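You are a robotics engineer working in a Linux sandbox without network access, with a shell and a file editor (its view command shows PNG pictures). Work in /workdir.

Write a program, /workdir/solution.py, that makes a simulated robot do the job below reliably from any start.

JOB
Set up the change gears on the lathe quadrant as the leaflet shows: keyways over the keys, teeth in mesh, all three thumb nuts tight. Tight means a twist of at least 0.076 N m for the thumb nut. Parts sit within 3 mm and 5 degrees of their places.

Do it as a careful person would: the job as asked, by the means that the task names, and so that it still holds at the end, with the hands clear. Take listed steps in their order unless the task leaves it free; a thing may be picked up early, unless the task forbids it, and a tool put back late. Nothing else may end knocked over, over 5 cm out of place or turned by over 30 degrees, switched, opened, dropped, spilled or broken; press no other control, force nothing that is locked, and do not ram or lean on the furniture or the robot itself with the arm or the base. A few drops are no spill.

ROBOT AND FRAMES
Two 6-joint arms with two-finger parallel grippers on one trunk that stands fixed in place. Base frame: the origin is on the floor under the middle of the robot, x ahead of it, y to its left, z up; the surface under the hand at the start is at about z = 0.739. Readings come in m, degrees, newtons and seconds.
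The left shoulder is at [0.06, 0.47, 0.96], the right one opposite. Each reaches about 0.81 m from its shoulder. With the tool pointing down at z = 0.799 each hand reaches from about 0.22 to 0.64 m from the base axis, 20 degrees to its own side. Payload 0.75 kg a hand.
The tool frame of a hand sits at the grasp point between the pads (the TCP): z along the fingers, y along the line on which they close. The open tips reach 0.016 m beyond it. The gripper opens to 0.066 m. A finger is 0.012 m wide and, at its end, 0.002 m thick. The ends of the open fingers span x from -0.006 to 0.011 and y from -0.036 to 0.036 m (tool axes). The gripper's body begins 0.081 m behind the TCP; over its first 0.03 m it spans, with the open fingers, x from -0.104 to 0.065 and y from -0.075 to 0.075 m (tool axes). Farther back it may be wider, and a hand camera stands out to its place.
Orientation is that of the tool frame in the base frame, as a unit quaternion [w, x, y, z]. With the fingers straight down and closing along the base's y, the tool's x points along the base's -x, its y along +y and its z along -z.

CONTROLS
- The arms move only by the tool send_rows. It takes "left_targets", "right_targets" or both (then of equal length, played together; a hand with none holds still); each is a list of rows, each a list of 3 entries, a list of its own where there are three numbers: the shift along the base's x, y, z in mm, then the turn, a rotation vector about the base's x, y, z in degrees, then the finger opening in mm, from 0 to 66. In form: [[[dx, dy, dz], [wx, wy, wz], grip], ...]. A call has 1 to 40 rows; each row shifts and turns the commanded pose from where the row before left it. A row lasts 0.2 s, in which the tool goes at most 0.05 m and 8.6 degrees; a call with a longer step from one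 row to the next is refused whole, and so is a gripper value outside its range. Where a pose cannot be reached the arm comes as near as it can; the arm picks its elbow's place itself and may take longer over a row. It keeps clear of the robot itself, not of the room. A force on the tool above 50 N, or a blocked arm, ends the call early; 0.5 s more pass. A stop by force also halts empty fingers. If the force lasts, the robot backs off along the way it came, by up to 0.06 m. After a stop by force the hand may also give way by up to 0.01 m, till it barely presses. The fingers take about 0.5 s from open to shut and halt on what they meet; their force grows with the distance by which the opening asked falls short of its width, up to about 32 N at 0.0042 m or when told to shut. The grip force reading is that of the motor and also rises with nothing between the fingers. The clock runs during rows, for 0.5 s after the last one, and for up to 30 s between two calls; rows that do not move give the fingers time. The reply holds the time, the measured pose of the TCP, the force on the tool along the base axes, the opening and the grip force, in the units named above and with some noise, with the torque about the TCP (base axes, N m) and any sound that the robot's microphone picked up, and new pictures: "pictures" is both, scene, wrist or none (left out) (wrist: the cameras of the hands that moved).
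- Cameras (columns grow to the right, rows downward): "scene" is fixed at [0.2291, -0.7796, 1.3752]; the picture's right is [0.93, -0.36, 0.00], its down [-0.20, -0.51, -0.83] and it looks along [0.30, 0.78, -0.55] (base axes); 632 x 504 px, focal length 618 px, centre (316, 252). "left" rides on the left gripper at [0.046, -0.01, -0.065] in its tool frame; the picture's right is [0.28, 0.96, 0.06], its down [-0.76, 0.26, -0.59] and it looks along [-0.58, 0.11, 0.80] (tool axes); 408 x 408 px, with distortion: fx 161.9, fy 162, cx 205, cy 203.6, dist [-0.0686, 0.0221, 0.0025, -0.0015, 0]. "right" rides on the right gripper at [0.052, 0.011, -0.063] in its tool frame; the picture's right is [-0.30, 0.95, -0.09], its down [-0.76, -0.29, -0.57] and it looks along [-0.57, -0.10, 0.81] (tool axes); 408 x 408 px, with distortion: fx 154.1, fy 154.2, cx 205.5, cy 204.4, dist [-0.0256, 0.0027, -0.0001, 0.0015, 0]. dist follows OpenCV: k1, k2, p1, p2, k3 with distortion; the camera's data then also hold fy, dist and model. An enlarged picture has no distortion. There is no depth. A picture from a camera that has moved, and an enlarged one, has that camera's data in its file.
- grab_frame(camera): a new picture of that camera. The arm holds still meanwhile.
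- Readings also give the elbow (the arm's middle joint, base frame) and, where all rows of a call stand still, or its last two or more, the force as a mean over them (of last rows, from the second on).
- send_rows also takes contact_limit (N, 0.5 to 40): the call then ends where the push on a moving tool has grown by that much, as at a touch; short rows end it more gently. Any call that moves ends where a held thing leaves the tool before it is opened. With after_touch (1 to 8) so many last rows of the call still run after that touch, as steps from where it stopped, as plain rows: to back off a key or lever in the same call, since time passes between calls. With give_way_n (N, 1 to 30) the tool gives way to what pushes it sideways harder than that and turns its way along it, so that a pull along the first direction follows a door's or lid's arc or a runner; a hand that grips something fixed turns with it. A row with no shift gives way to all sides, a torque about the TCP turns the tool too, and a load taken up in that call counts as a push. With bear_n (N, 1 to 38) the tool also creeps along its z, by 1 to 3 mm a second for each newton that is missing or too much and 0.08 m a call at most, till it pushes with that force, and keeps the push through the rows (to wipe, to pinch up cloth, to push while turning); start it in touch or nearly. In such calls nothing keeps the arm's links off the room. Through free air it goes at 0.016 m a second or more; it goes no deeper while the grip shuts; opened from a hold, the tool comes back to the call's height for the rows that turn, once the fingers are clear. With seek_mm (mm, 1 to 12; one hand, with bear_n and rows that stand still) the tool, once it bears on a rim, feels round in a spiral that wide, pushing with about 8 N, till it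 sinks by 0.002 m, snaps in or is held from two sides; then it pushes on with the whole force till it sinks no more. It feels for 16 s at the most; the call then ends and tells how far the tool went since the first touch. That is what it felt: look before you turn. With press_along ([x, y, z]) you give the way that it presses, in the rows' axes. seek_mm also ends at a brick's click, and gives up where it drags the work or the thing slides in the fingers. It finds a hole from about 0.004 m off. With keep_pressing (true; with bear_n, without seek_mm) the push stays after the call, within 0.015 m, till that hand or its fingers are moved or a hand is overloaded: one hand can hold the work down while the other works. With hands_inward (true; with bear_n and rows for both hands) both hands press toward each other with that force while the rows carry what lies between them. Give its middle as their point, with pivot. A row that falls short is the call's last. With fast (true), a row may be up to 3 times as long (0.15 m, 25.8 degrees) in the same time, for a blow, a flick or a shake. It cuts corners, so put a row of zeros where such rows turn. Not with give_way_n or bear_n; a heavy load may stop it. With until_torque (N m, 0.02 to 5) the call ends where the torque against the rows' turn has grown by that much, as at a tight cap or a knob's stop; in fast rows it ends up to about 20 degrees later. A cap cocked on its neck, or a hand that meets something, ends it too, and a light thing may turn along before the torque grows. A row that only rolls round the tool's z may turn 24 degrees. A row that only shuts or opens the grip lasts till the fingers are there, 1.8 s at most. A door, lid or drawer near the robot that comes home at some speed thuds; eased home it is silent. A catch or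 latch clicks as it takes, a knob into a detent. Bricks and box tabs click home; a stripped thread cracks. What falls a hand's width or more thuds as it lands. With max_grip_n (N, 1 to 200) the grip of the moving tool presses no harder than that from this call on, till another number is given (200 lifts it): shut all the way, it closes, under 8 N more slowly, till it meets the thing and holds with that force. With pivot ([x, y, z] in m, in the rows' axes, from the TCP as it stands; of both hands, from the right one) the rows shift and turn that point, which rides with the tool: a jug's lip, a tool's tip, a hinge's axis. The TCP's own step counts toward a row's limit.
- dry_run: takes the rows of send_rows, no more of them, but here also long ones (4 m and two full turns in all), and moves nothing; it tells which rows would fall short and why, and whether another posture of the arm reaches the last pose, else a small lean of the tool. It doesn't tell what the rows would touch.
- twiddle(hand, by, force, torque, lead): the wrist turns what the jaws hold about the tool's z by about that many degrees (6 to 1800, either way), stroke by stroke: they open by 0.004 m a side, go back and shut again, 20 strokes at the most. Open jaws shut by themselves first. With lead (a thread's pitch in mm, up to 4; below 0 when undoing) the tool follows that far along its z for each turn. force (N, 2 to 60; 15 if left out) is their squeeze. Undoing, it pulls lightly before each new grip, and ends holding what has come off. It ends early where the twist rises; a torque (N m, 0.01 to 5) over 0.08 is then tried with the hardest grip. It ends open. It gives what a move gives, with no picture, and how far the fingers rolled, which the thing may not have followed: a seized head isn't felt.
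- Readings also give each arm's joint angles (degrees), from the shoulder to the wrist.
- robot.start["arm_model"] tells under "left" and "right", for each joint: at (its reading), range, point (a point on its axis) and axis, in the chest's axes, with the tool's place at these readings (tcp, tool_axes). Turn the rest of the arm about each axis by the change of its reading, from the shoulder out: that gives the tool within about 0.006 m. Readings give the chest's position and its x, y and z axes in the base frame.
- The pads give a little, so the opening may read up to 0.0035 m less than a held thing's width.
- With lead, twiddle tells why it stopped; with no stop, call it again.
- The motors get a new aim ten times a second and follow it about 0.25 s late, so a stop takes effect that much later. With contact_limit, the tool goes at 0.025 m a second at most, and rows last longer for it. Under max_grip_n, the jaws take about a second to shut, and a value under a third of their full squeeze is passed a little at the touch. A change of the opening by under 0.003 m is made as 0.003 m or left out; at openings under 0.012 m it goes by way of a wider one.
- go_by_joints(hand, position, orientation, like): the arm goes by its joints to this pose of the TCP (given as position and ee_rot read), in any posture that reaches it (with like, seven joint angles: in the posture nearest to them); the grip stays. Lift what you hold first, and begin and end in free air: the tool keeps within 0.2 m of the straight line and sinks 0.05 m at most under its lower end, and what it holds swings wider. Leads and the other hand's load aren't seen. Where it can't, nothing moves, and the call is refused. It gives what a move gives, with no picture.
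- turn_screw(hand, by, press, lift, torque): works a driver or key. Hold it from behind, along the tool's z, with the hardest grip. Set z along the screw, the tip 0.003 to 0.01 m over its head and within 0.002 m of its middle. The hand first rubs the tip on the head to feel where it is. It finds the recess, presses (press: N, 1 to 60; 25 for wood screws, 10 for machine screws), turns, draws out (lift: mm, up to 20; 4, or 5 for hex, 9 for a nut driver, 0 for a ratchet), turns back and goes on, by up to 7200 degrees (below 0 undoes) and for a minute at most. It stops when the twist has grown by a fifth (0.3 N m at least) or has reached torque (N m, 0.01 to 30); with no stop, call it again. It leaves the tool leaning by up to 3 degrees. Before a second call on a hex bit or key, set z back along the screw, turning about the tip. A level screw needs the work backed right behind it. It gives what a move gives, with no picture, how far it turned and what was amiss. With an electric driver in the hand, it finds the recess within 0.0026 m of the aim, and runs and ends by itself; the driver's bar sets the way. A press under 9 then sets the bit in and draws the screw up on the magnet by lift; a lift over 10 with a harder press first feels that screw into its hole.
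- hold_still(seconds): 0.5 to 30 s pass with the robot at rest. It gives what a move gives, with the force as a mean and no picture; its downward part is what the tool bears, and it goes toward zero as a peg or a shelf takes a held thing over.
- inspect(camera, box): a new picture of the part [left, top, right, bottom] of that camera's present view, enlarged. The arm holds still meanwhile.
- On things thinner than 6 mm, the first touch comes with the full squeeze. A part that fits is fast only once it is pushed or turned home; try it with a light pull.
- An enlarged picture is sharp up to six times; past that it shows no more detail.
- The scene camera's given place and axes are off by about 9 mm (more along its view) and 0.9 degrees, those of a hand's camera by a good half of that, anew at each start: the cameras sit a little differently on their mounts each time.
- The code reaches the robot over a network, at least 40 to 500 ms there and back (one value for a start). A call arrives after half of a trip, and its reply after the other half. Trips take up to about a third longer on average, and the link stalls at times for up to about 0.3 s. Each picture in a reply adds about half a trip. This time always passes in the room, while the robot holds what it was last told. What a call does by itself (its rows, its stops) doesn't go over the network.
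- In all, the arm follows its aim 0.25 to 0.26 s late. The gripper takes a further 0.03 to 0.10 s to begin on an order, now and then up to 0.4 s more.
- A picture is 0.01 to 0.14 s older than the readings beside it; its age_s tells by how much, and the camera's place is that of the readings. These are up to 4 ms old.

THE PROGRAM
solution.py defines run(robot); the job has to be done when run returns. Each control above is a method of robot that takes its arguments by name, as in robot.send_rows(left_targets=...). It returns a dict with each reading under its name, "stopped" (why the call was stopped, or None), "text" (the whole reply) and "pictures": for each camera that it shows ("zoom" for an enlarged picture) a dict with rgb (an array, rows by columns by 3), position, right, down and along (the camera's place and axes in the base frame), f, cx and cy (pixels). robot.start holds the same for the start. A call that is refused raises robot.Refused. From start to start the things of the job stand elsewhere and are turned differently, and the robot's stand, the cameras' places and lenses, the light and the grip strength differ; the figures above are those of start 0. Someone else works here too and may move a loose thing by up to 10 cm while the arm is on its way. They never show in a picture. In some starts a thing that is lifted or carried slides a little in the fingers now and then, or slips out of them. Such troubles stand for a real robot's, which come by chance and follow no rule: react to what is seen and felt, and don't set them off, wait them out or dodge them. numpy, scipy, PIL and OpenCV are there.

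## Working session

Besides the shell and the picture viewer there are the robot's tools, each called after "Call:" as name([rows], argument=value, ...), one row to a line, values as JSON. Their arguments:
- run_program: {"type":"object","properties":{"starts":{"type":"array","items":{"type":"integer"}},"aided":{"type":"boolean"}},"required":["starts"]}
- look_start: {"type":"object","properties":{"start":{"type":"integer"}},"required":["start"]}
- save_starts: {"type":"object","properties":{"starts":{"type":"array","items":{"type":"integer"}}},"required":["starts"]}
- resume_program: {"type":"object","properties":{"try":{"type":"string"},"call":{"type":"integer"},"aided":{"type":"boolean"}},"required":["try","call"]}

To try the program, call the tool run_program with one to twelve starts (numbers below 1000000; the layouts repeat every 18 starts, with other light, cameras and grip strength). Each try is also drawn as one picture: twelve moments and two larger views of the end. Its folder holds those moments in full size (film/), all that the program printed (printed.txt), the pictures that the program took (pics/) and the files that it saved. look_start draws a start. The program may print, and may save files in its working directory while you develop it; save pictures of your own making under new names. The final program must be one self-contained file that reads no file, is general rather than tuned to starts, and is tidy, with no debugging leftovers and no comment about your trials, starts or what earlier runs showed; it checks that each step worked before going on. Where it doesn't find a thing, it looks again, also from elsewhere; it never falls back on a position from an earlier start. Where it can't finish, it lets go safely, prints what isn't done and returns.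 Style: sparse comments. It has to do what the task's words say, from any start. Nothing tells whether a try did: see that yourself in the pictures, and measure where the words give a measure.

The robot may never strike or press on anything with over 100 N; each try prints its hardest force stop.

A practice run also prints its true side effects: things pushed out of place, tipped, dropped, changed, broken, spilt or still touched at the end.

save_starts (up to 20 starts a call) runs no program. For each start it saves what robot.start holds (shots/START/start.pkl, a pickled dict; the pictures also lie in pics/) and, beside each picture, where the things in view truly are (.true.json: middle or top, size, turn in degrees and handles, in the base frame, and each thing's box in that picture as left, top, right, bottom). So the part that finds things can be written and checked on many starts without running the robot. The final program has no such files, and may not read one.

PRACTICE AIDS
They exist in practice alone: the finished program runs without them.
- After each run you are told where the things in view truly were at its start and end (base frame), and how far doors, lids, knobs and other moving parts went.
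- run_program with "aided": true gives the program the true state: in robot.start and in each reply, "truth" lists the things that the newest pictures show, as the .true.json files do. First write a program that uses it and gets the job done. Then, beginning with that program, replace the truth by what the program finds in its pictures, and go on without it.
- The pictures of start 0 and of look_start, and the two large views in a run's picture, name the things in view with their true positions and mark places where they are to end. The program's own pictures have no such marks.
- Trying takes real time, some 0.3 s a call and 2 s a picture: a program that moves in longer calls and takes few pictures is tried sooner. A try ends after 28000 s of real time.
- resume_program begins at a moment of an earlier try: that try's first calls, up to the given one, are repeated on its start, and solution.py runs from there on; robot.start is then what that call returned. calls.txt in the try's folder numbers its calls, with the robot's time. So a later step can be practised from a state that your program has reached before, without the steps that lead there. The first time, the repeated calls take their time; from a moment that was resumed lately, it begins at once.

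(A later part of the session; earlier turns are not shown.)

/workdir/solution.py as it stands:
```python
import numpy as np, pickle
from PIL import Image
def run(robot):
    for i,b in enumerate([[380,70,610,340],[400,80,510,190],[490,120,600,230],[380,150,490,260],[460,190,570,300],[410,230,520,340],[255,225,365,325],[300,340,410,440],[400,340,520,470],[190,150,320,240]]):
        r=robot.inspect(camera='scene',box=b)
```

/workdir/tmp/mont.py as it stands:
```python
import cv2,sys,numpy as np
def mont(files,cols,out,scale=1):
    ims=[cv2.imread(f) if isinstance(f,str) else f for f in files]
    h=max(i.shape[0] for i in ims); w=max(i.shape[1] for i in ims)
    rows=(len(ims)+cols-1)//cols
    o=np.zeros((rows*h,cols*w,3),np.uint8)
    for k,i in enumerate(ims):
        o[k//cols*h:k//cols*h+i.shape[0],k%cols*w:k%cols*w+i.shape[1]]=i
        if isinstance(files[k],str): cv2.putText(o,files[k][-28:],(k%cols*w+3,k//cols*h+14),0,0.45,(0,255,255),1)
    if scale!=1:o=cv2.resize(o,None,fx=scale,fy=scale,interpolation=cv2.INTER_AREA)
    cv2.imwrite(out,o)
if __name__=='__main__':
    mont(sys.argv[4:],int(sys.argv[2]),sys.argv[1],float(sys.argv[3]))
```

View /workdir/tmp/leaf.png

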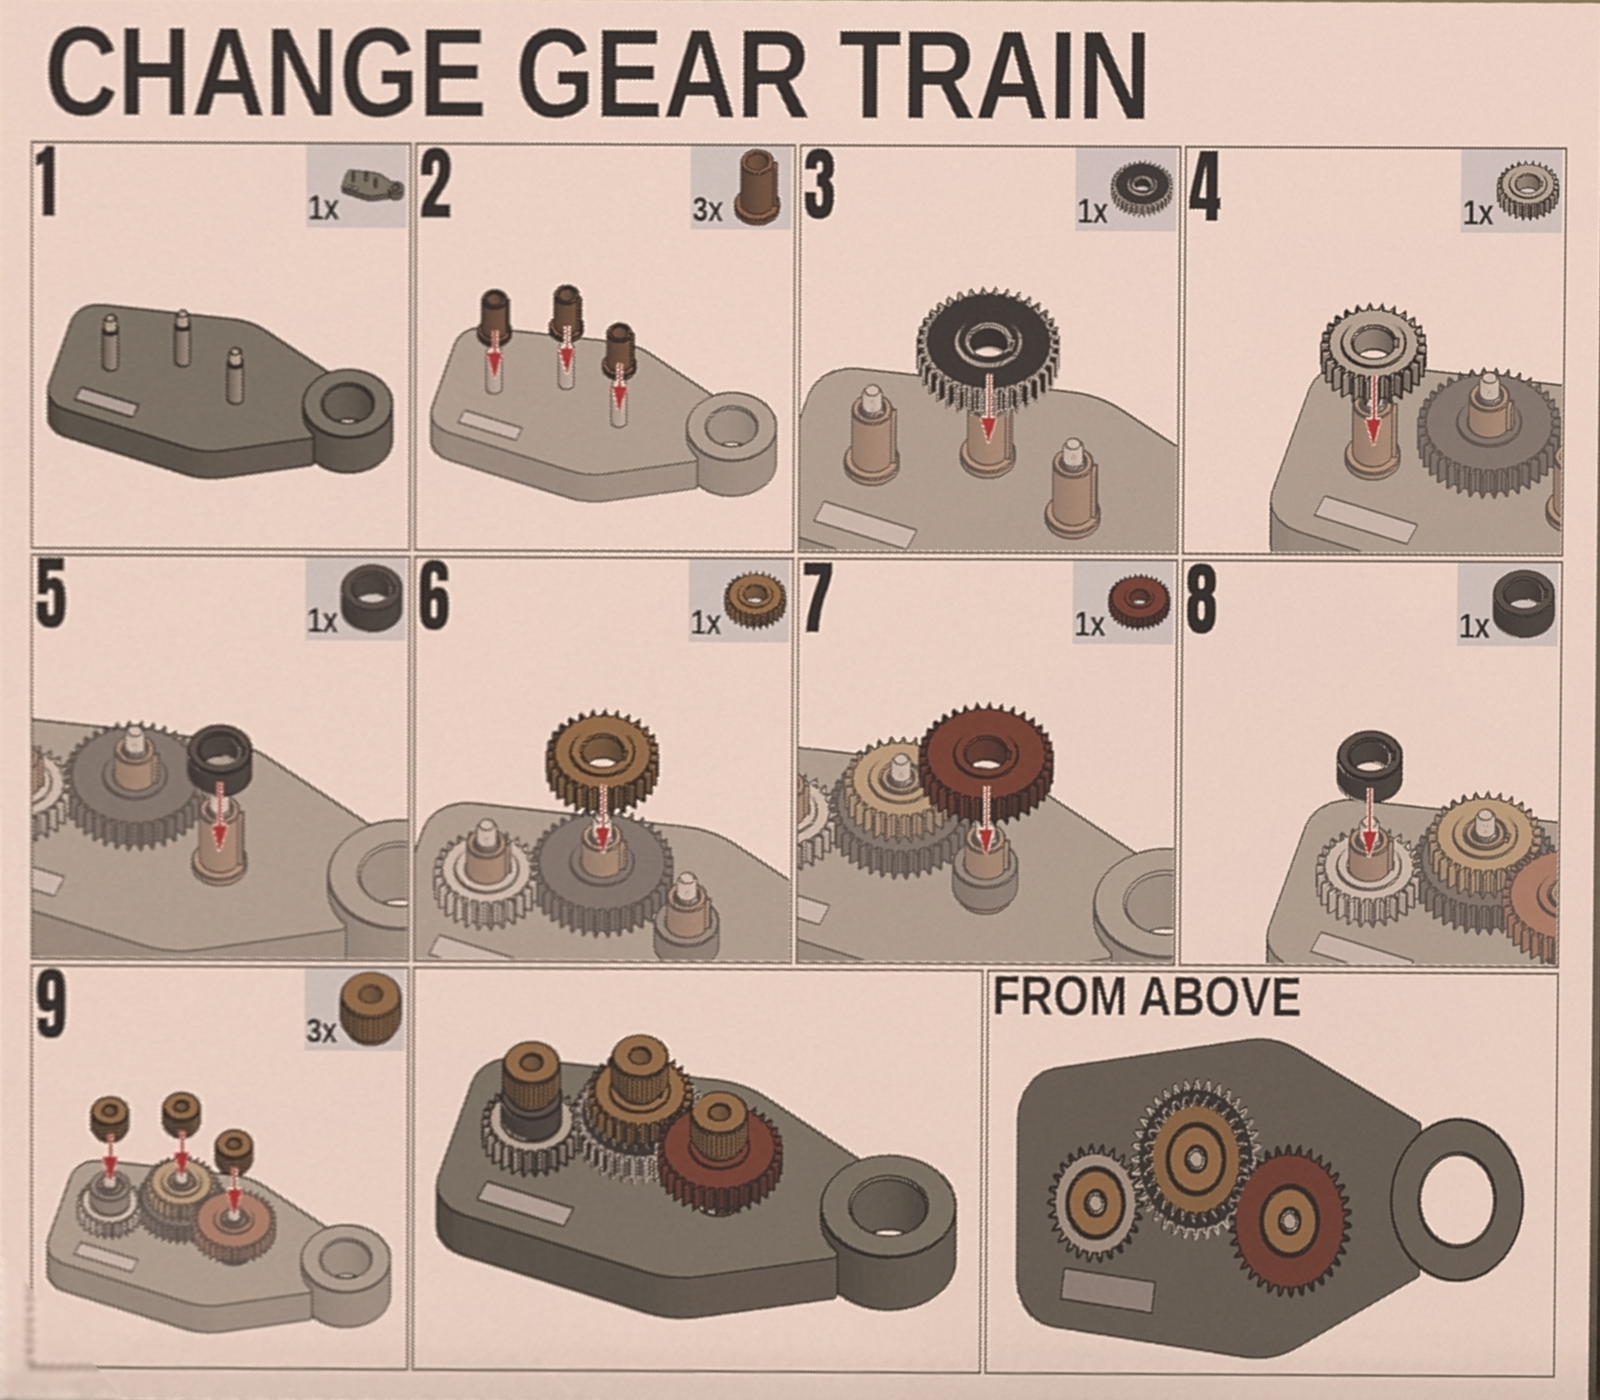

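View /workdir/tmp/a.png

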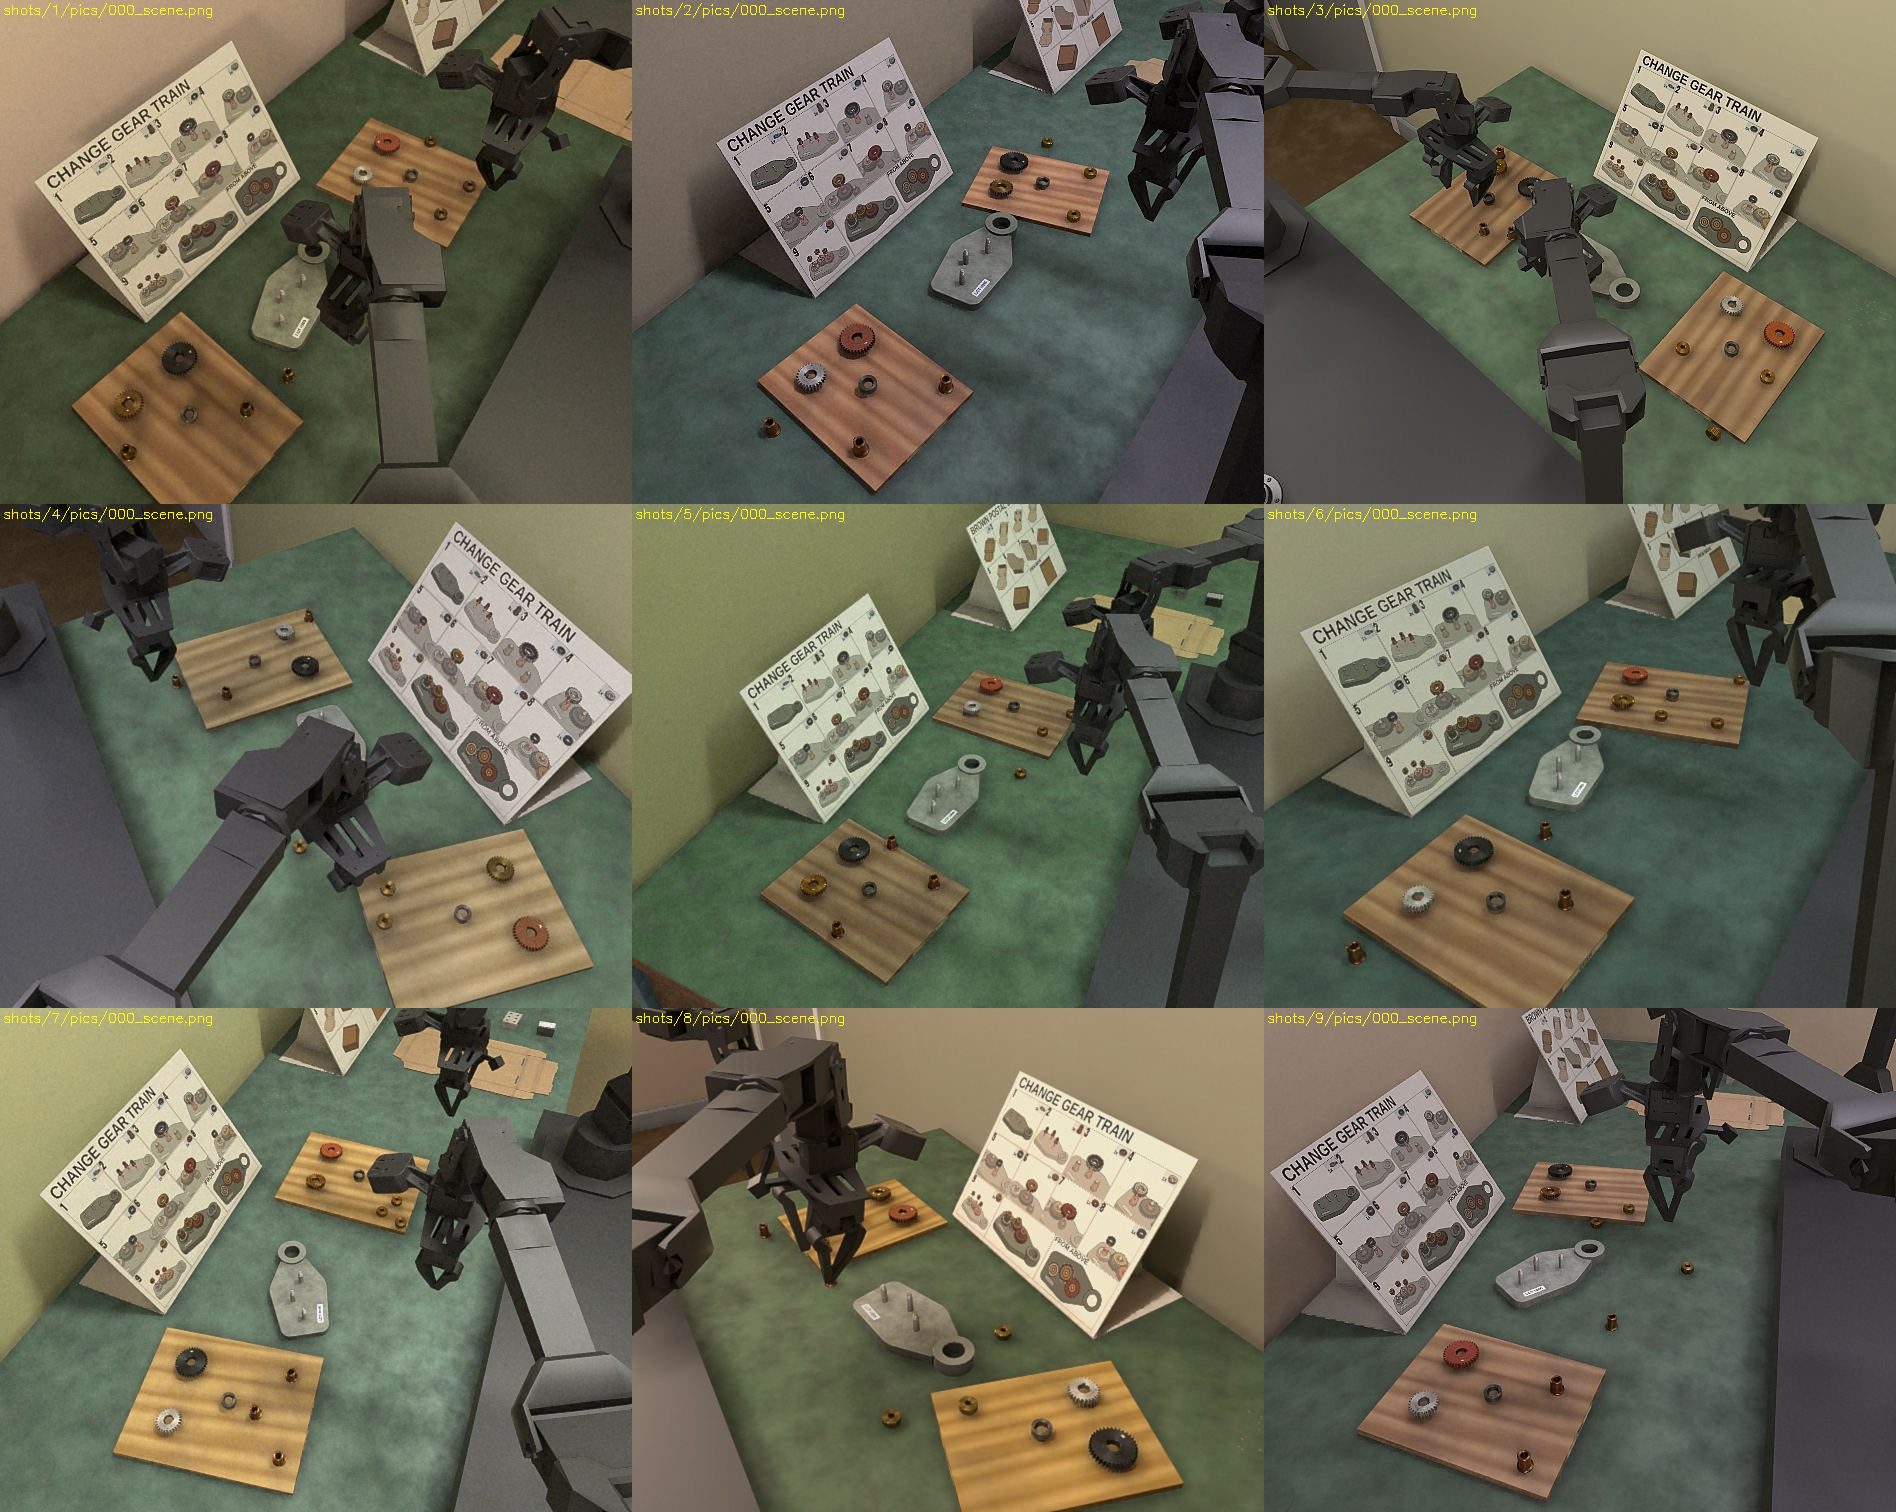

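View /workdir/tmp/b.png

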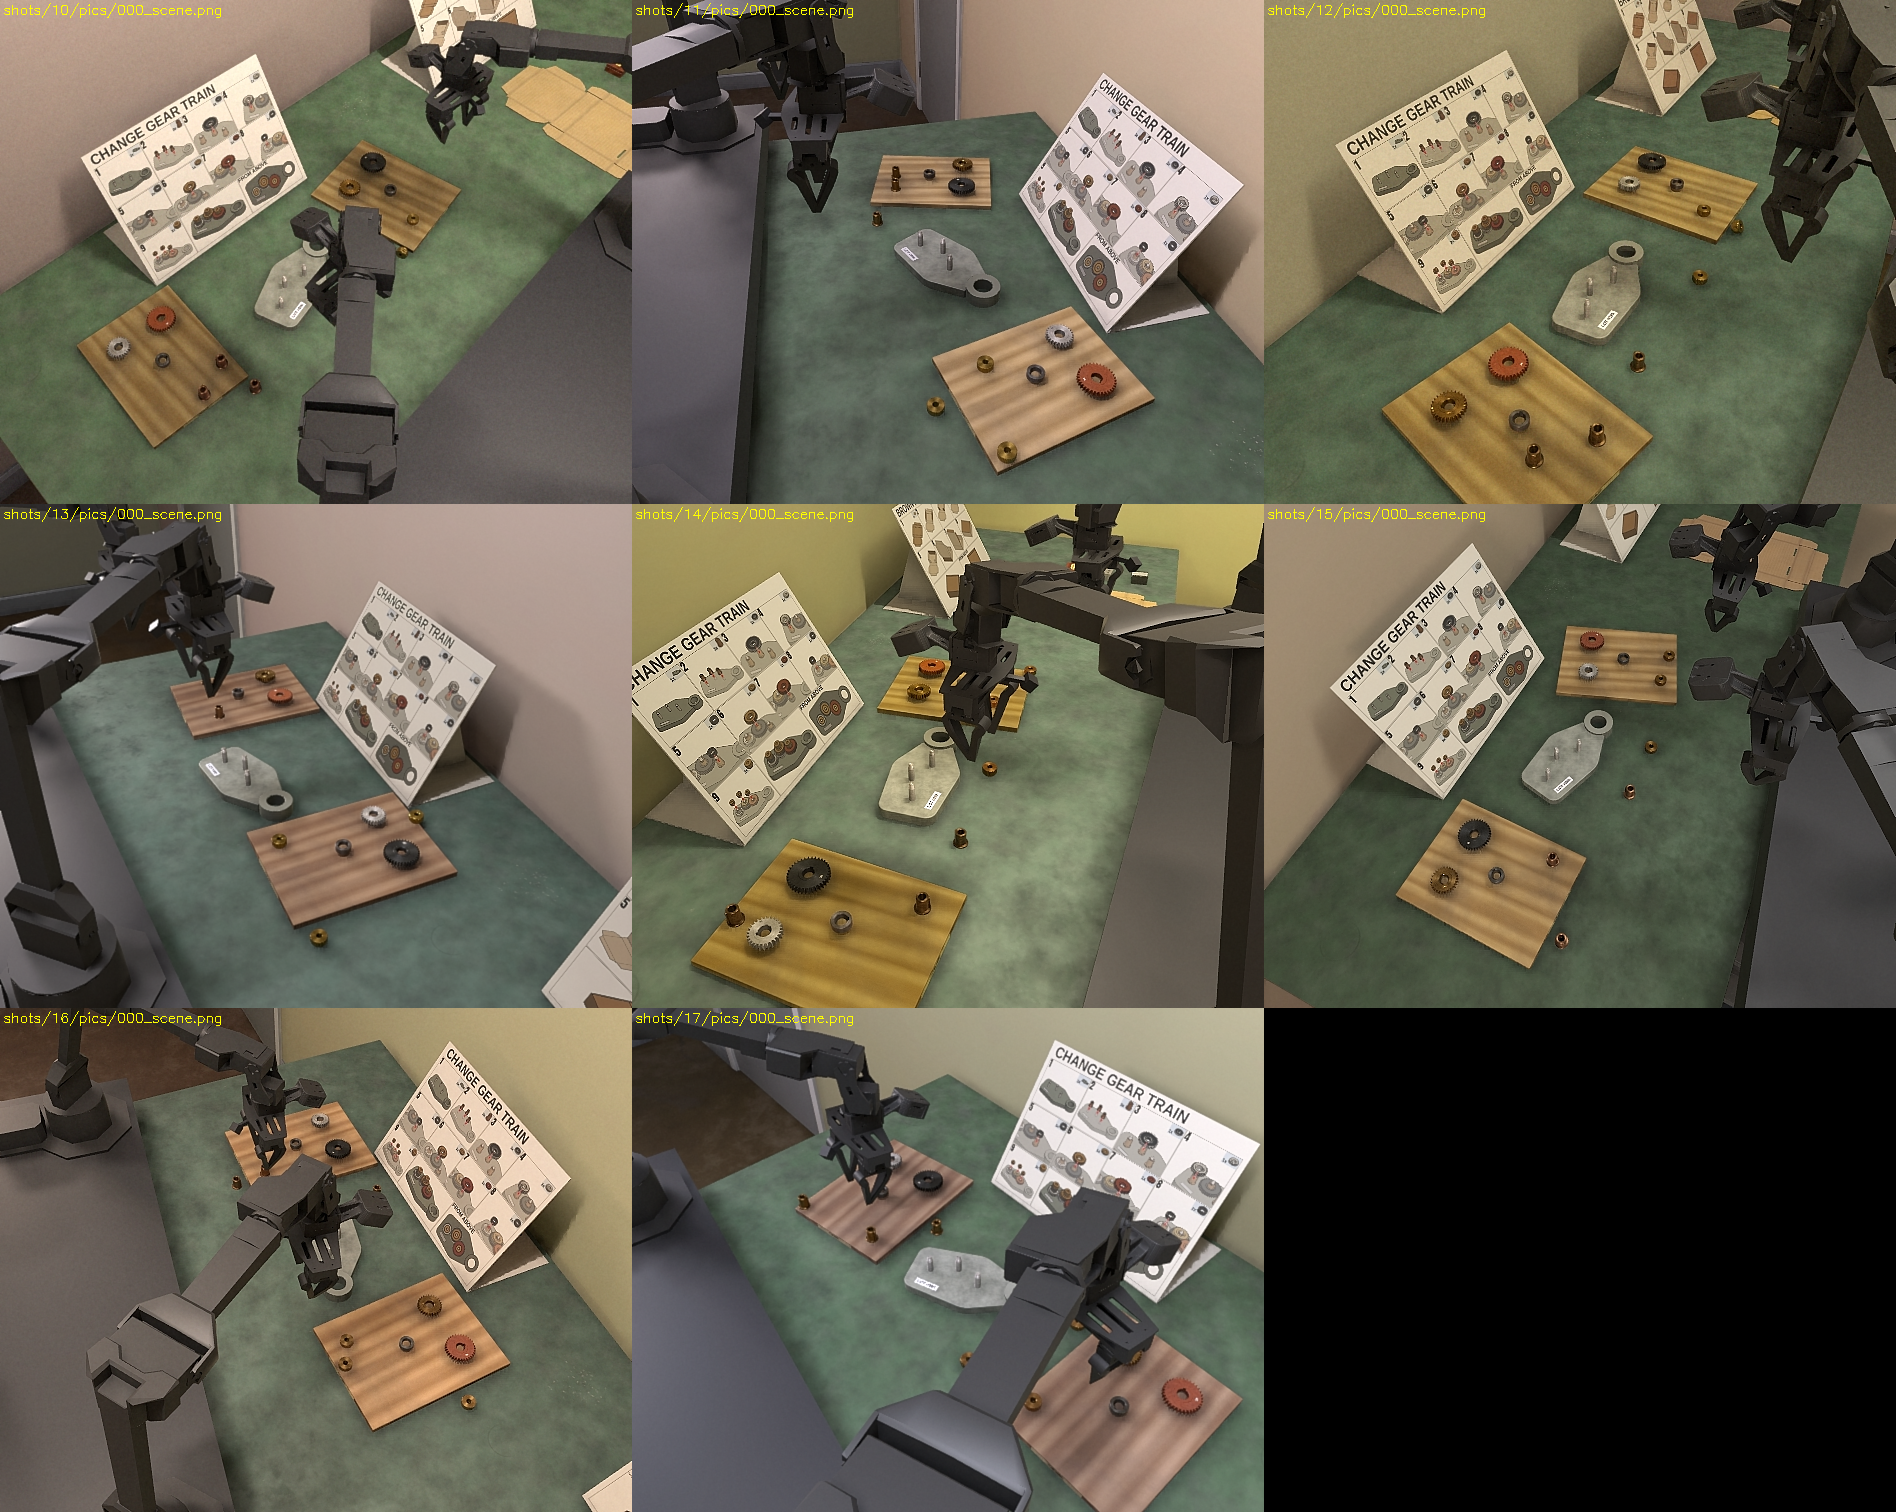

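```bash
cd /workdir; cat > tmp/stats.py <<'EOF'
import json,pickle,numpy as np,glob
def truth(s):
    T=[]
    for c in ['scene','left','right']:
        for t in json.load(open(f'shots/{s}/pics/000_{c}.true.json'))['things']:
            if not any(u['name']==t['name'] and u['centre']==t['centre'] for u in T): T.append(t)
    return T
if __name__=='__main__':
  ab={'lathe quadrant':'Q','keyed bush':'b','small steel gear':'st','large iron gear':'ir','small brass gear':'br','large fibre gear':'fi','gear spacer':'sp','thumb nut':'n','gear parts board':'B'}
  sizes={}
  for s in range(18):
    T=truth(s); st=pickle.load(open(f'shots/{s}/start.pkl','rb'))
    print(s,' '.join(f"{ab.get(t['name'],t['name'])}({t['centre'][0]*1000:.0f},{t['centre'][1]*1000:.0f}"+(f",{t['foot_top_z'][0]*1000:.0f},y{t['yaw']:.0f}" if t['name'] in('lathe quadrant','gear parts board') else '')+(f",T{t['tilt']}" if t['tilt'] else '')+")" for t in T if ab.get(t['name']) in 'Q b n B'.split()+[None]))
    for t in T: sizes.setdefault(t['name'],[]).append(tuple(t['size']))
    p=st['pictures']
    print('     ',np.round(p['scene']['position'],2),p['scene']['f'],p['left']['f'],p['left'].get('model'),p['left']['rgb'].shape,p['right']['f'],p['right'].get('model'))
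  for k,v in sizes.items(): print(k,sorted(set(v)))
EOF
python3 tmp/stats.py
```

```text
0 Q(550,23,739,y-81) b(620,425) b(436,304) b(465,250) n(462,-278) n(627,-218) n(471,-201) B(547,328,739,y-90) B(552,-350,739,y-86)
      [ 0.23 -0.78  1.38] 618.1 161.9 radial (408, 408, 3) 154.1 radial
1 Q(535,-33,734,y-76) b(578,344) b(455,106) b(473,192) n(402,-321) n(510,-480) n(388,-415) B(549,249,734,y-98) B(507,-373,734,y-88)
      [0.2  0.4  1.66] 597.9 177.0 radial (408, 408, 3) 170.7 radial
2 Q(555,40,739,y-82) b(480,450) b(608,499) b(444,300) n(468,-148) n(635,-343) n(503,-287)
      [0.15 0.69 1.54] 617.1 221.2 radial (408, 408, 3) 159.6 radial
3 Q(511,-31,748,y-91) b(458,154) b(606,355) b(425,206) n(484,-281) n(542,-428) n(394,-421,T90) B(501,266,748,y-85) B(554,-347,748,y-86)
      [-0.14 -0.62  1.89] 692.4 191.4 radial (408, 408, 3) 171.3 radial
4 Q(544,21,747,y-95) b(649,345) b(350,302) b(420,223) n(492,-239) n(407,-113) n(461,-281) B(578,-324,747,y-102) B(510,275,747,y-93)
      [ 0.2  -0.54  1.64] 630.9 181.2 radial (408, 408, 3) 146.8 radial
5 Q(548,-43,746,y-96) b(585,347) b(590,140) b(481,193) n(437,-293) n(397,-382) n(440,-154)
      [0.16 0.9  1.72] 692.4 212.1 radial (408, 408, 3) 165.6 radial
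6 Q(596,-23,749,y-73) b(604,424) b(541,129) b(437,231) n(444,-256) n(471,-422) n(538,-223) B(562,-293,749,y-73)
      [0.11 0.71 1.41] 666.2 174.2 radial (408, 408, 3) 181.6 radial
7 Q(529,-7,745,y-59) b(497,246) b(432,299) b(468,166) n(436,-239) n(391,-224) n(416,-280) B(525,-320,745,y-89) B(555,247,745,y-81)
      [0.29 0.5  1.6 ] 535.1 161.0 radial (408, 408, 3) 206.1 radial
8 Q(483,-41,750,y-78) b(363,356) b(415,150) b(440,230) n(465,-221) n(371,-178) n(592,-117) B(539,294,750,y-87) B(531,-309,750,y-108)
      [ 0.16 -0.71  1.42] 637.9 186.3 radial (408, 408, 3) 172.4 radial
9 Q(544,-40,748,y-125) b(416,61) b(454,340) b(454,217) n(463,-260) n(323,-114) n(516,-208) B(542,256,748,y-94) B(571,-325,748,y-84)
      [0.26 0.72 1.39] 576.0 181.6 radial (408, 408, 3) 182.9 radial
10 Q(541,28,734,y-73) b(437,255) b(492,330) b(515,265) n(461,-243) n(433,-69) n(427,-164,T90) B(557,-271,734,y-83) B(605,337,734,y-96)
      [-0.    0.58  1.92] 692.4 167.9 radial (408, 408, 3) 150.9 radial
11 Q(511,-21,745,y-60) b(464,314) b(400,159) b(454,262) n(511,-257) n(499,-400) n(425,-305) B(586,-291,745,y-77)
      [ 0.32 -0.75  1.41] 531.2 179.0 radial (408, 408, 3) 198.8 radial
12 Q(560,-66,731,y-82) b(470,257) b(438,45) b(420,189) n(510,-346) n(440,-177) n(439,-344,T62) B(602,-396,731,y-89) B(526,226,731,y-101)
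      [0.19 0.59 1.43] 594.5 166.9 radial (408, 408, 3) 167.8 radial
13 Q(460,-97,744,y-80) b(532,307) b(589,346) b(503,153) n(433,-279) n(396,-485) n(674,-342) B(582,206,744,y-97) B(529,-350,744,y-96)
      [ 0.06 -1.07  1.57] 692.4 211.4 radial (408, 408, 3) 189.5 radial
14 Q(532,23,730,y-82) b(631,408) b(414,146) b(411,289) n(499,-224) n(465,-373) n(433,-32) B(504,361,730,y-88) B(588,-254,730,y-80)
      [0.19 0.73 1.39] 577.6 179.3 radial (408, 408, 3) 175.1 radial
15 Q(570,-2,734,y-109) b(433,48) b(464,359) b(526,234) n(446,-246) n(420,-69) n(446,-325) B(553,-275,734,y-77)
      [0.38 0.51 1.61] 502.6 158.4 radial (408, 408, 3) 249.9 radial
16 Q(491,23,747,y-103) b(352,272) b(637,156) b(418,278) n(447,-185) n(428,-229) n(612,-360) B(518,338,747,y-85) B(558,-224,747,y-81) gear leaflet(791,75)
      [ 0.19 -0.77  1.86] 692.4 198.7 radial (408, 408, 3) 185.1 radial
17 Q(514,29,742,y-54) b(347,385) b(535,186) b(417,228) n(452,-213) n(610,-135) n(417,-95) B(561,-289,742,y-82) B(499,325,742,y-73)
      [ 0.13 -0.52  1.57] 601.5 164.2 radial (408, 408, 3) 184.6 radial
lathe quadrant [(0.205, 0.106, 0.045), (0.206, 0.106, 0.046), (0.209, 0.107, 0.046), (0.21, 0.108, 0.047), (0.224, 0.115, 0.05), (0.227, 0.117, 0.05), (0.229, 0.118, 0.051), (0.23, 0.118, 0.051), (0.231, 0.119, 0.051), (0.232, 0.12, 0.052), (0.234, 0.12, 0.052), (0.234, 0.121, 0.052), (0.235, 0.121, 0.052), (0.237, 0.122, 0.053), (0.239, 0.123, 0.053)]
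keyed bush [(0.02, 0.02, 0.022), (0.021, 0.021, 0.022), (0.022, 0.022, 0.024), (0.023, 0.023, 0.024), (0.023, 0.023, 0.025), (0.024, 0.024, 0.025)]
small steel gear [(0.039, 0.039, 0.009), (0.04, 0.039, 0.009), (0.04, 0.04, 0.01), (0.043, 0.042, 0.01), (0.043, 0.043, 0.01), (0.044, 0.043, 0.01), (0.044, 0.044, 0.01), (0.044, 0.044, 0.011), (0.045, 0.044, 0.011), (0.045, 0.045, 0.011)]
large iron gear [(0.053, 0.053, 0.009), (0.054, 0.054, 0.009), (0.054, 0.054, 0.01), (0.058, 0.058, 0.01), (0.059, 0.059, 0.01), (0.06, 0.06, 0.01), (0.06, 0.06, 0.011), (0.061, 0.061, 0.011), (0.062, 0.062, 0.011)]
small brass gear [(0.042, 0.042, 0.009), (0.043, 0.043, 0.009), (0.043, 0.043, 0.01), (0.046, 0.046, 0.01), (0.047, 0.047, 0.01), (0.047, 0.047, 0.011), (0.048, 0.048, 0.011), (0.049, 0.049, 0.011)]
large fibre gear [(0.05, 0.05, 0.009), (0.051, 0.051, 0.009), (0.051, 0.051, 0.01), (0.055, 0.055, 0.01), (0.056, 0.055, 0.01), (0.056, 0.056, 0.01), (0.057, 0.057, 0.011), (0.058, 0.058, 0.011)]
gear spacer [(0.024, 0.024, 0.009), (0.025, 0.025, 0.01), (0.026, 0.026, 0.01), (0.027, 0.027, 0.01), (0.027, 0.027, 0.011), (0.028, 0.028, 0.011)]
thumb nut [(0.022, 0.022, 0.013), (0.023, 0.023, 0.013), (0.024, 0.024, 0.014), (0.025, 0.025, 0.014), (0.025, 0.025, 0.015), (0.026, 0.026, 0.015)]
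gear parts board [(0.204, 0.26, 0.022), (0.209, 0.266, 0.023), (0.21, 0.267, 0.023), (0.212, 0.27, 0.023), (0.213, 0.272, 0.023), (0.221, 0.281, 0.024), (0.227, 0.289, 0.025)]
gear leaflet [(0.42, 0.193, 0.265)]
```

Call:
save_starts(starts=[18,19,20,21,22,23,24,25,26,27,28,29,30,31,32,33,34,35,39,48])

```text
shots/18: start.pkl, pics/000_scene.true.json, pics/000_right.true.json, pics/000_left.true.json
shots/19: start.pkl, pics/000_scene.true.json, pics/000_right.true.json, pics/000_left.true.json
shots/20: start.pkl, pics/000_scene.true.json, pics/000_right.true.json, pics/000_left.true.json
shots/21: start.pkl, pics/000_scene.true.json, pics/000_right.true.json, pics/000_left.true.json
shots/22: start.pkl, pics/000_scene.true.json, pics/000_right.true.json, pics/000_left.true.json
shots/23: start.pkl, pics/000_scene.true.json, pics/000_right.true.json, pics/000_left.true.json
shots/24: start.pkl, pics/000_scene.true.json, pics/000_right.true.json, pics/000_left.true.json
shots/25: start.pkl, pics/000_scene.true.json, pics/000_right.true.json, pics/000_left.true.json
shots/26: start.pkl, pics/000_scene.true.json, pics/000_right.true.json, pics/000_left.true.json
shots/27: start.pkl, pics/000_scene.true.json, pics/000_right.true.json, pics/000_left.true.json
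shots/28: start.pkl, pics/000_scene.true.json, pics/000_right.true.json, pics/000_left.true.json
shots/29: start.pkl, pics/000_scene.true.json, pics/000_right.true.json, pics/000_left.true.json
shots/30: start.pkl, pics/000_scene.true.json, pics/000_right.true.json, pics/000_left.true.json
shots/31: start.pkl, pics/000_scene.true.json, pics/000_right.true.json, pics/000_left.true.json
shots/32: start.pkl, pics/000_scene.true.json, pics/000_right.true.json, pics/000_left.true.json
shots/33: start.pkl, pics/000_scene.true.json, pics/000_right.true.json, pics/000_left.true.json
shots/34: start.pkl, pics/000_scene.true.json, pics/000_right.true.json, pics/000_left.true.json
shots/35: start.pkl, pics/000_scene.true.json, pics/000_right.true.json, pics/000_left.true.json
shots/39: start.pkl, pics/000_scene.true.json, pics/000_right.true.json, pics/000_left.true.json
shots/48: start.pkl, pics/000_scene.true.json, pics/000_right.true.json, pics/000_left.true.json
```

```bash
cd /workdir; cat > tmp/stats2.py <<'EOF'
import sys; sys.path.insert(0,'tmp')
from stats import *
ab={'lathe quadrant':'Q','keyed bush':'b','thumb nut':'n'}
for s in [0,18,1,19,2,20,3,21,39,10,28,12,30,48]:
    T=truth(s)
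    print(s,' '.join(f"{ab.get(t['name'])}({t['centre'][0]*1000:.0f},{t['centre'][1]*1000:.0f}"+(f",{t['foot_top_z'][0]*1000:.0f},y{t['yaw']:.0f},{t['size'][0]}" if t['name'] in('lathe quadrant',) else '')+(f",T{t['tilt']}" if t['tilt'] else '')+")" for t in T if t['name'] in ab))
from scipy.spatial.transform import Rotation as Ro
for s in list(range(36)):
    st=pickle.load(open(f'shots/{s}/start.pkl','rb'))
    o=''
    for h in ['left','right']:
        p=st['pictures'][h]; q=st[h+'_ee_rot']; R=Ro.from_quat(q[1:]+q[:1]).as_matrix()
        o+=f"{np.round(R.T@(p['position']-np.array(st[h+'_position']))*1000)} {np.round(R.T@p['along'],2)} r{np.round(R.T@p['right'],2)[0]} f{p['f']:.0f} k{p['dist'][0]:.2f}| "
    if s<22: print(s,o,[ (t['name'],t['tilt']) for t in truth(s) if t['tilt']])
EOF
python3 tmp/stats2.py
```

```text
0 Q(550,23,739,y-81,0.234) b(620,425) b(436,304) b(465,250) n(462,-278) n(627,-218) n(471,-201)
18 Q(550,23,739,y-81,0.234) b(620,425) b(436,304) b(465,250) n(462,-278) n(627,-218) n(471,-201)
1 Q(535,-33,734,y-76,0.224) b(578,344) b(455,106) b(473,192) n(402,-321) n(510,-480) n(388,-415)
19 Q(535,-33,734,y-76,0.224) b(578,344) b(455,106) b(473,192) n(402,-321) n(510,-480) n(388,-415)
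2 Q(555,40,739,y-82,0.232) b(480,450) b(608,499) b(444,300) n(468,-148) n(635,-343) n(503,-287)
20 Q(555,40,739,y-82,0.232) b(480,451) b(608,499) b(444,300) n(468,-148) n(635,-343) n(503,-286)
3 Q(511,-31,748,y-91,0.23) b(458,154) b(606,355) b(425,206) n(484,-281) n(542,-428) n(394,-421,T90)
21 Q(511,-31,748,y-91,0.23) b(458,154) b(606,355) b(425,206) n(484,-281) n(542,-428) n(404,-424,T55)
39 Q(511,-31,748,y-91,0.23) b(458,154) b(606,355) b(425,206) n(484,-281) n(542,-428) n(394,-429,T90)
10 Q(541,28,734,y-73,0.229) b(437,255) b(492,330) b(515,265) n(461,-243) n(433,-69) n(427,-164,T90)
28 Q(541,28,734,y-73,0.229) b(437,255) b(492,330) b(515,265) n(462,-243) n(433,-69) n(428,-164,T90)
12 Q(560,-66,731,y-82,0.234) b(470,257) b(438,45) b(420,189) n(510,-346) n(440,-177) n(439,-344,T62)
30 Q(560,-66,731,y-82,0.234) b(470,257) b(438,45) b(420,189) n(510,-346) n(440,-177) n(435,-339,T90)
48 Q(560,-66,731,y-82,0.234) b(470,257) b(438,45) b(420,189) n(510,-346) n(440,-177) n(432,-348,T90)
0 [ 45. -10. -64.] [-0.58  0.11  0.8 ] r0.28 f162 k-0.07| [ 51.  12. -63.] [-0.57 -0.1   0.81] r-0.3 f154 k-0.03|  []
1 [ 49. -12. -64.] [-0.62  0.22  0.76] r0.23 f177 k-0.03| [ 53.  13. -66.] [-0.64 -0.16  0.75] r-0.25 f171 k-0.05|  []
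2 [ 48. -17. -68.] [-0.58  0.21  0.79] r0.28 f221 k-0.02| [ 50.  14. -67.] [-0.6  -0.13  0.79] r-0.26 f160 k-0.06|  []
3 [ 55. -10. -69.] [-0.51  0.15  0.84] r0.31 f191 k-0.08| [ 49.  18. -66.] [-0.6  -0.11  0.79] r-0.17 f171 k-0.04|  [('thumb nut', 90)]
4 [ 47. -13. -68.] [-0.6   0.16  0.79] r0.29 f181 k-0.07| [ 49.  10. -69.] [-0.62 -0.2   0.76] r-0.35 f147 k-0.04|  []
5 [ 46. -16. -64.] [-0.63  0.18  0.75] r0.19 f212 k-0.05| [ 49.  10. -63.] [-0.53 -0.2   0.82] r-0.35 f166 k-0.07|  []
6 [ 43. -14. -64.] [-0.62  0.14  0.77] r0.2 f174 k-0.06| [ 47.  17. -68.] [-0.53 -0.07  0.84] r-0.14 f182 k-0.07|  []
7 [ 50. -10. -65.] [-0.62  0.18  0.76] r0.31 f161 k-0.05| [ 45.  18. -63.] [-0.57 -0.16  0.8 ] r-0.2 f206 k-0.07|  []
8 [ 53. -17. -68.] [-0.57  0.11  0.82] r0.25 f186 k-0.05| [ 45.  18. -63.] [-0.55 -0.12  0.83] r-0.23 f172 k-0.03|  []
9 [ 45. -14. -64.] [-0.57  0.14  0.81] r0.3 f182 k-0.05| [ 48.  19. -66.] [-0.56 -0.11  0.82] r-0.3 f183 k-0.04|  []
10 [ 47.  -9. -63.] [-0.52  0.14  0.84] r0.32 f168 k-0.07| [ 55.  10. -67.] [-0.65 -0.16  0.75] r-0.26 f151 k-0.04|  [('thumb nut', 90)]
11 [ 47. -19. -68.] [-0.63  0.1   0.77] r0.24 f179 k-0.04| [ 47.  18. -66.] [-0.59 -0.14  0.79] r-0.17 f199 k-0.08|  []
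12 [ 49. -12. -69.] [-0.53  0.11  0.84] r0.21 f167 k-0.03| [ 43.  17. -64.] [-0.53 -0.19  0.83] r-0.3 f168 k-0.03|  [('thumb nut', 62)]
13 [ 45. -18. -65.] [-0.61  0.16  0.78] r0.21 f211 k-0.06| [ 53.  13. -66.] [-0.64 -0.13  0.75] r-0.28 f190 k-0.09|  []
14 [ 53. -13. -68.] [-0.61  0.17  0.77] r0.19 f179 k-0.04| [ 51.  16. -68.] [-0.51 -0.19  0.84] r-0.25 f175 k-0.04|  []
15 [ 55.  -8. -67.] [-0.6   0.17  0.78] r0.22 f158 k-0.04| [ 49.  15. -64.] [-0.54 -0.18  0.82] r-0.27 f250 k-0.05|  []
16 [ 50. -17. -66.] [-0.54  0.09  0.84] r0.27 f199 k-0.07| [ 48.  15. -66.] [-0.51 -0.12  0.85] r-0.24 f185 k-0.06|  []
17 [ 53.  -9. -67.] [-0.64  0.12  0.76] r0.24 f164 k-0.09| [ 53.  19. -68.] [-0.51 -0.13  0.85] r-0.17 f185 k-0.02|  []
18 [ 51. -12. -65.] [-0.61  0.2   0.77] r0.32 f194 k-0.09| [ 48.  19. -69.] [-0.61 -0.21  0.76] r-0.23 f179 k-0.05|  []
19 [ 54. -11. -67.] [-0.52  0.08  0.85] r0.14 f262 k-0.09| [ 47.  11. -64.] [-0.5  -0.16  0.85] r-0.3 f182 k-0.05|  []
20 [ 52. -17. -66.] [-0.51  0.15  0.85] r0.28 f177 k-0.06| [ 53.  12. -68.] [-0.53 -0.15  0.84] r-0.28 f166 k-0.06|  []
21 [ 47. -18. -67.] [-0.55  0.16  0.82] r0.23 f169 k-0.05| [ 55.  20. -69.] [-0.63 -0.12  0.77] r-0.2 f186 k-0.06|  [('thumb nut', 55)]
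```

```bash
cd /workdir; which gcc g++ cc clang; python3 -V; python3 -c "
import pkgutil; print([m.name for m in pkgutil.iter_modules() if 'site-packages' in str(m.module_finder) or 'dist-packages' in str(m.module_finder)])"
mkdir -p dev; cat > dev/base0.py <<'EOF'
import numpy as np, pickle, time, os
from scipy.spatial.transform import Rotation as Ro
LOG=[]
def rot(v): return Ro.from_rotvec(np.radians(v)).as_matrix()
def rvec(R): return np.degrees(Ro.from_matrix(R).as_rotvec())
DOWN=np.diag([-1.,1,-1])
class Rec:
    def __init__(s,robot): s.r=robot; s.start=robot.start; s.last=robot.start; s.Refused=robot.Refused; LOG.append(('start',{},robot.start))
    def __getattr__(s,n):
        def f(**k):
            t=time.time(); r=getattr(s.r,n)(**k); r['wall']=time.time()-t; LOG.append((n,k,r))
            if 'left_position' in r: s.last=r
            return r
        return f
def save(): pickle.dump(LOG,open('log.pkl','wb'))
class Arm:
    def __init__(s,rb,h):
        s.rb=rb; s.h=h; s.p,s.R=s.pose(); s.g=66; s.sh=np.array([60,470 if h=='left' else -470,960.])
    def pose(s):
        r=s.rb.last; q=r[s.h+'_ee_rot']
        return np.array(r[s.h+'_position'])*1000,Ro.from_quat(list(q[1:])+[q[0]]).as_matrix()
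    def ori(s,p,tilt=0,roll=0):
        az=np.degrees(np.arctan2(p[1]-s.sh[1],p[0]-s.sh[0]))
        return rot([0,0,az])@rot([0,-tilt,0])@rot([0,0,roll])@DOWN
    def go(s,p=None,R=None,g=None,v=30,w=8,hold=1,say=True,**k):
        p=s.p if p is None else np.array(p,float); R=s.R if R is None else R; g=s.g if g is None else g
        d=p-s.p; a=rvec(R@s.R.T); n=int(max(1,np.ceil(np.linalg.norm(d)/v),np.ceil(np.linalg.norm(a)/w)))
        rows=[[list(d/n),list(a/n),g]]*n+[[[0,0,0],[0,0,0],g]]*hold
        for i in range(0,len(rows),40): r=s.rb.send_rows(**{s.h+'_targets':rows[i:i+40]},**k)
        s.p,s.R,s.g=p,R,g
        P,Q=s.pose()
        if say: print(len(LOG)-1,s.h,np.round(p,1),'err',np.round(P-p,1),np.round(rvec(Q@R.T),1),'F',r[s.h+'_force'],'q',r[s.h+'_joint angles'],r[s.h+'_opening'],r['stopped'],'t%.1f w%.1f'%(r['clock'],r['wall']))
        return r
EOF
cat dev/base0.py > solution.py; cat >> solution.py <<'EOF'
def run(robot):
    print(os.getcwd(),os.listdir('.'))
    rb=Rec(robot); L=Arm(rb,'left'); R=Arm(rb,'right')
    try:
        R.go([300,-400,950],R.ori([300,-400]))
        p=[480,130,900]
        r=L.go(p,L.ori(p),pictures='both'); print(r['text'])
        r=rb.dry_run(left_targets=[[[70,-100,-90],[0,0,0],66]]); print(r)
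        for d in [[1,0,0]]*6+[[-1,0,0]]*8+[[0,1,0]]*6+[[0,-1,0]]*8+[[0,0,1]]*6+[[0,0,-1]]*8:
            L.go(L.p+np.array(d)*2)
        L.go(); L.go()
        p=[500,90,880]
        L.go(p,L.ori(p,10),pictures='both')
        L.go(p,L.ori(p,10,90),pictures='both')
        L.go(p,L.ori(p,10,165),pictures='both')
        p=[540,50,880]
        L.go(p,L.ori(p,30,165),pictures='both')
        r=rb.inspect(camera='left',box=[104,104,304,304]); print({k:v for k,v in r.items() if k not in('pictures','truth')}); print({k:v for k,v in r['pictures']['zoom'].items() if k!='rgb'},r['pictures']['zoom']['rgb'].shape)
        r=rb.inspect(camera='left',box=[0,0,408,408]); print(r['text'],r['wall']); print({k:v for k,v in r['pictures']['zoom'].items() if k!='rgb'},r['pictures']['zoom']['rgb'].shape)
        r=rb.inspect(camera='left',box=[0,0,100,100]); print(r['text'],r['wall']); print({k:v for k,v in r['pictures']['zoom'].items() if k!='rgb'},r['pictures']['zoom']['rgb'].shape)
        L.go(g=25,hold=3,pictures='wrist')
        L.go(g=0,hold=3,pictures='wrist')
    finally: save()
EOF
```

```text
Python 3.13.15
['OpenGL', 'PIL', 'absl', 'etils', 'fsspec', 'glfw', 'importlib_resources', 'mujoco', 'numpy', 'scipy', 'typing_extensions', 'zipp']
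which: no gcc in (/usr/local/sbin:/usr/local/bin:/usr/sbin:/usr/bin:/sbin:/bin)
which: no g++ in (/usr/local/sbin:/usr/local/bin:/usr/sbin:/usr/bin:/sbin:/bin)
which: no cc in (/usr/local/sbin:/usr/local/bin:/usr/sbin:/usr/bin:/sbin:/bin)
which: no clang in (/usr/local/sbin:/usr/local/bin:/usr/sbin:/usr/bin:/sbin:/bin)
```

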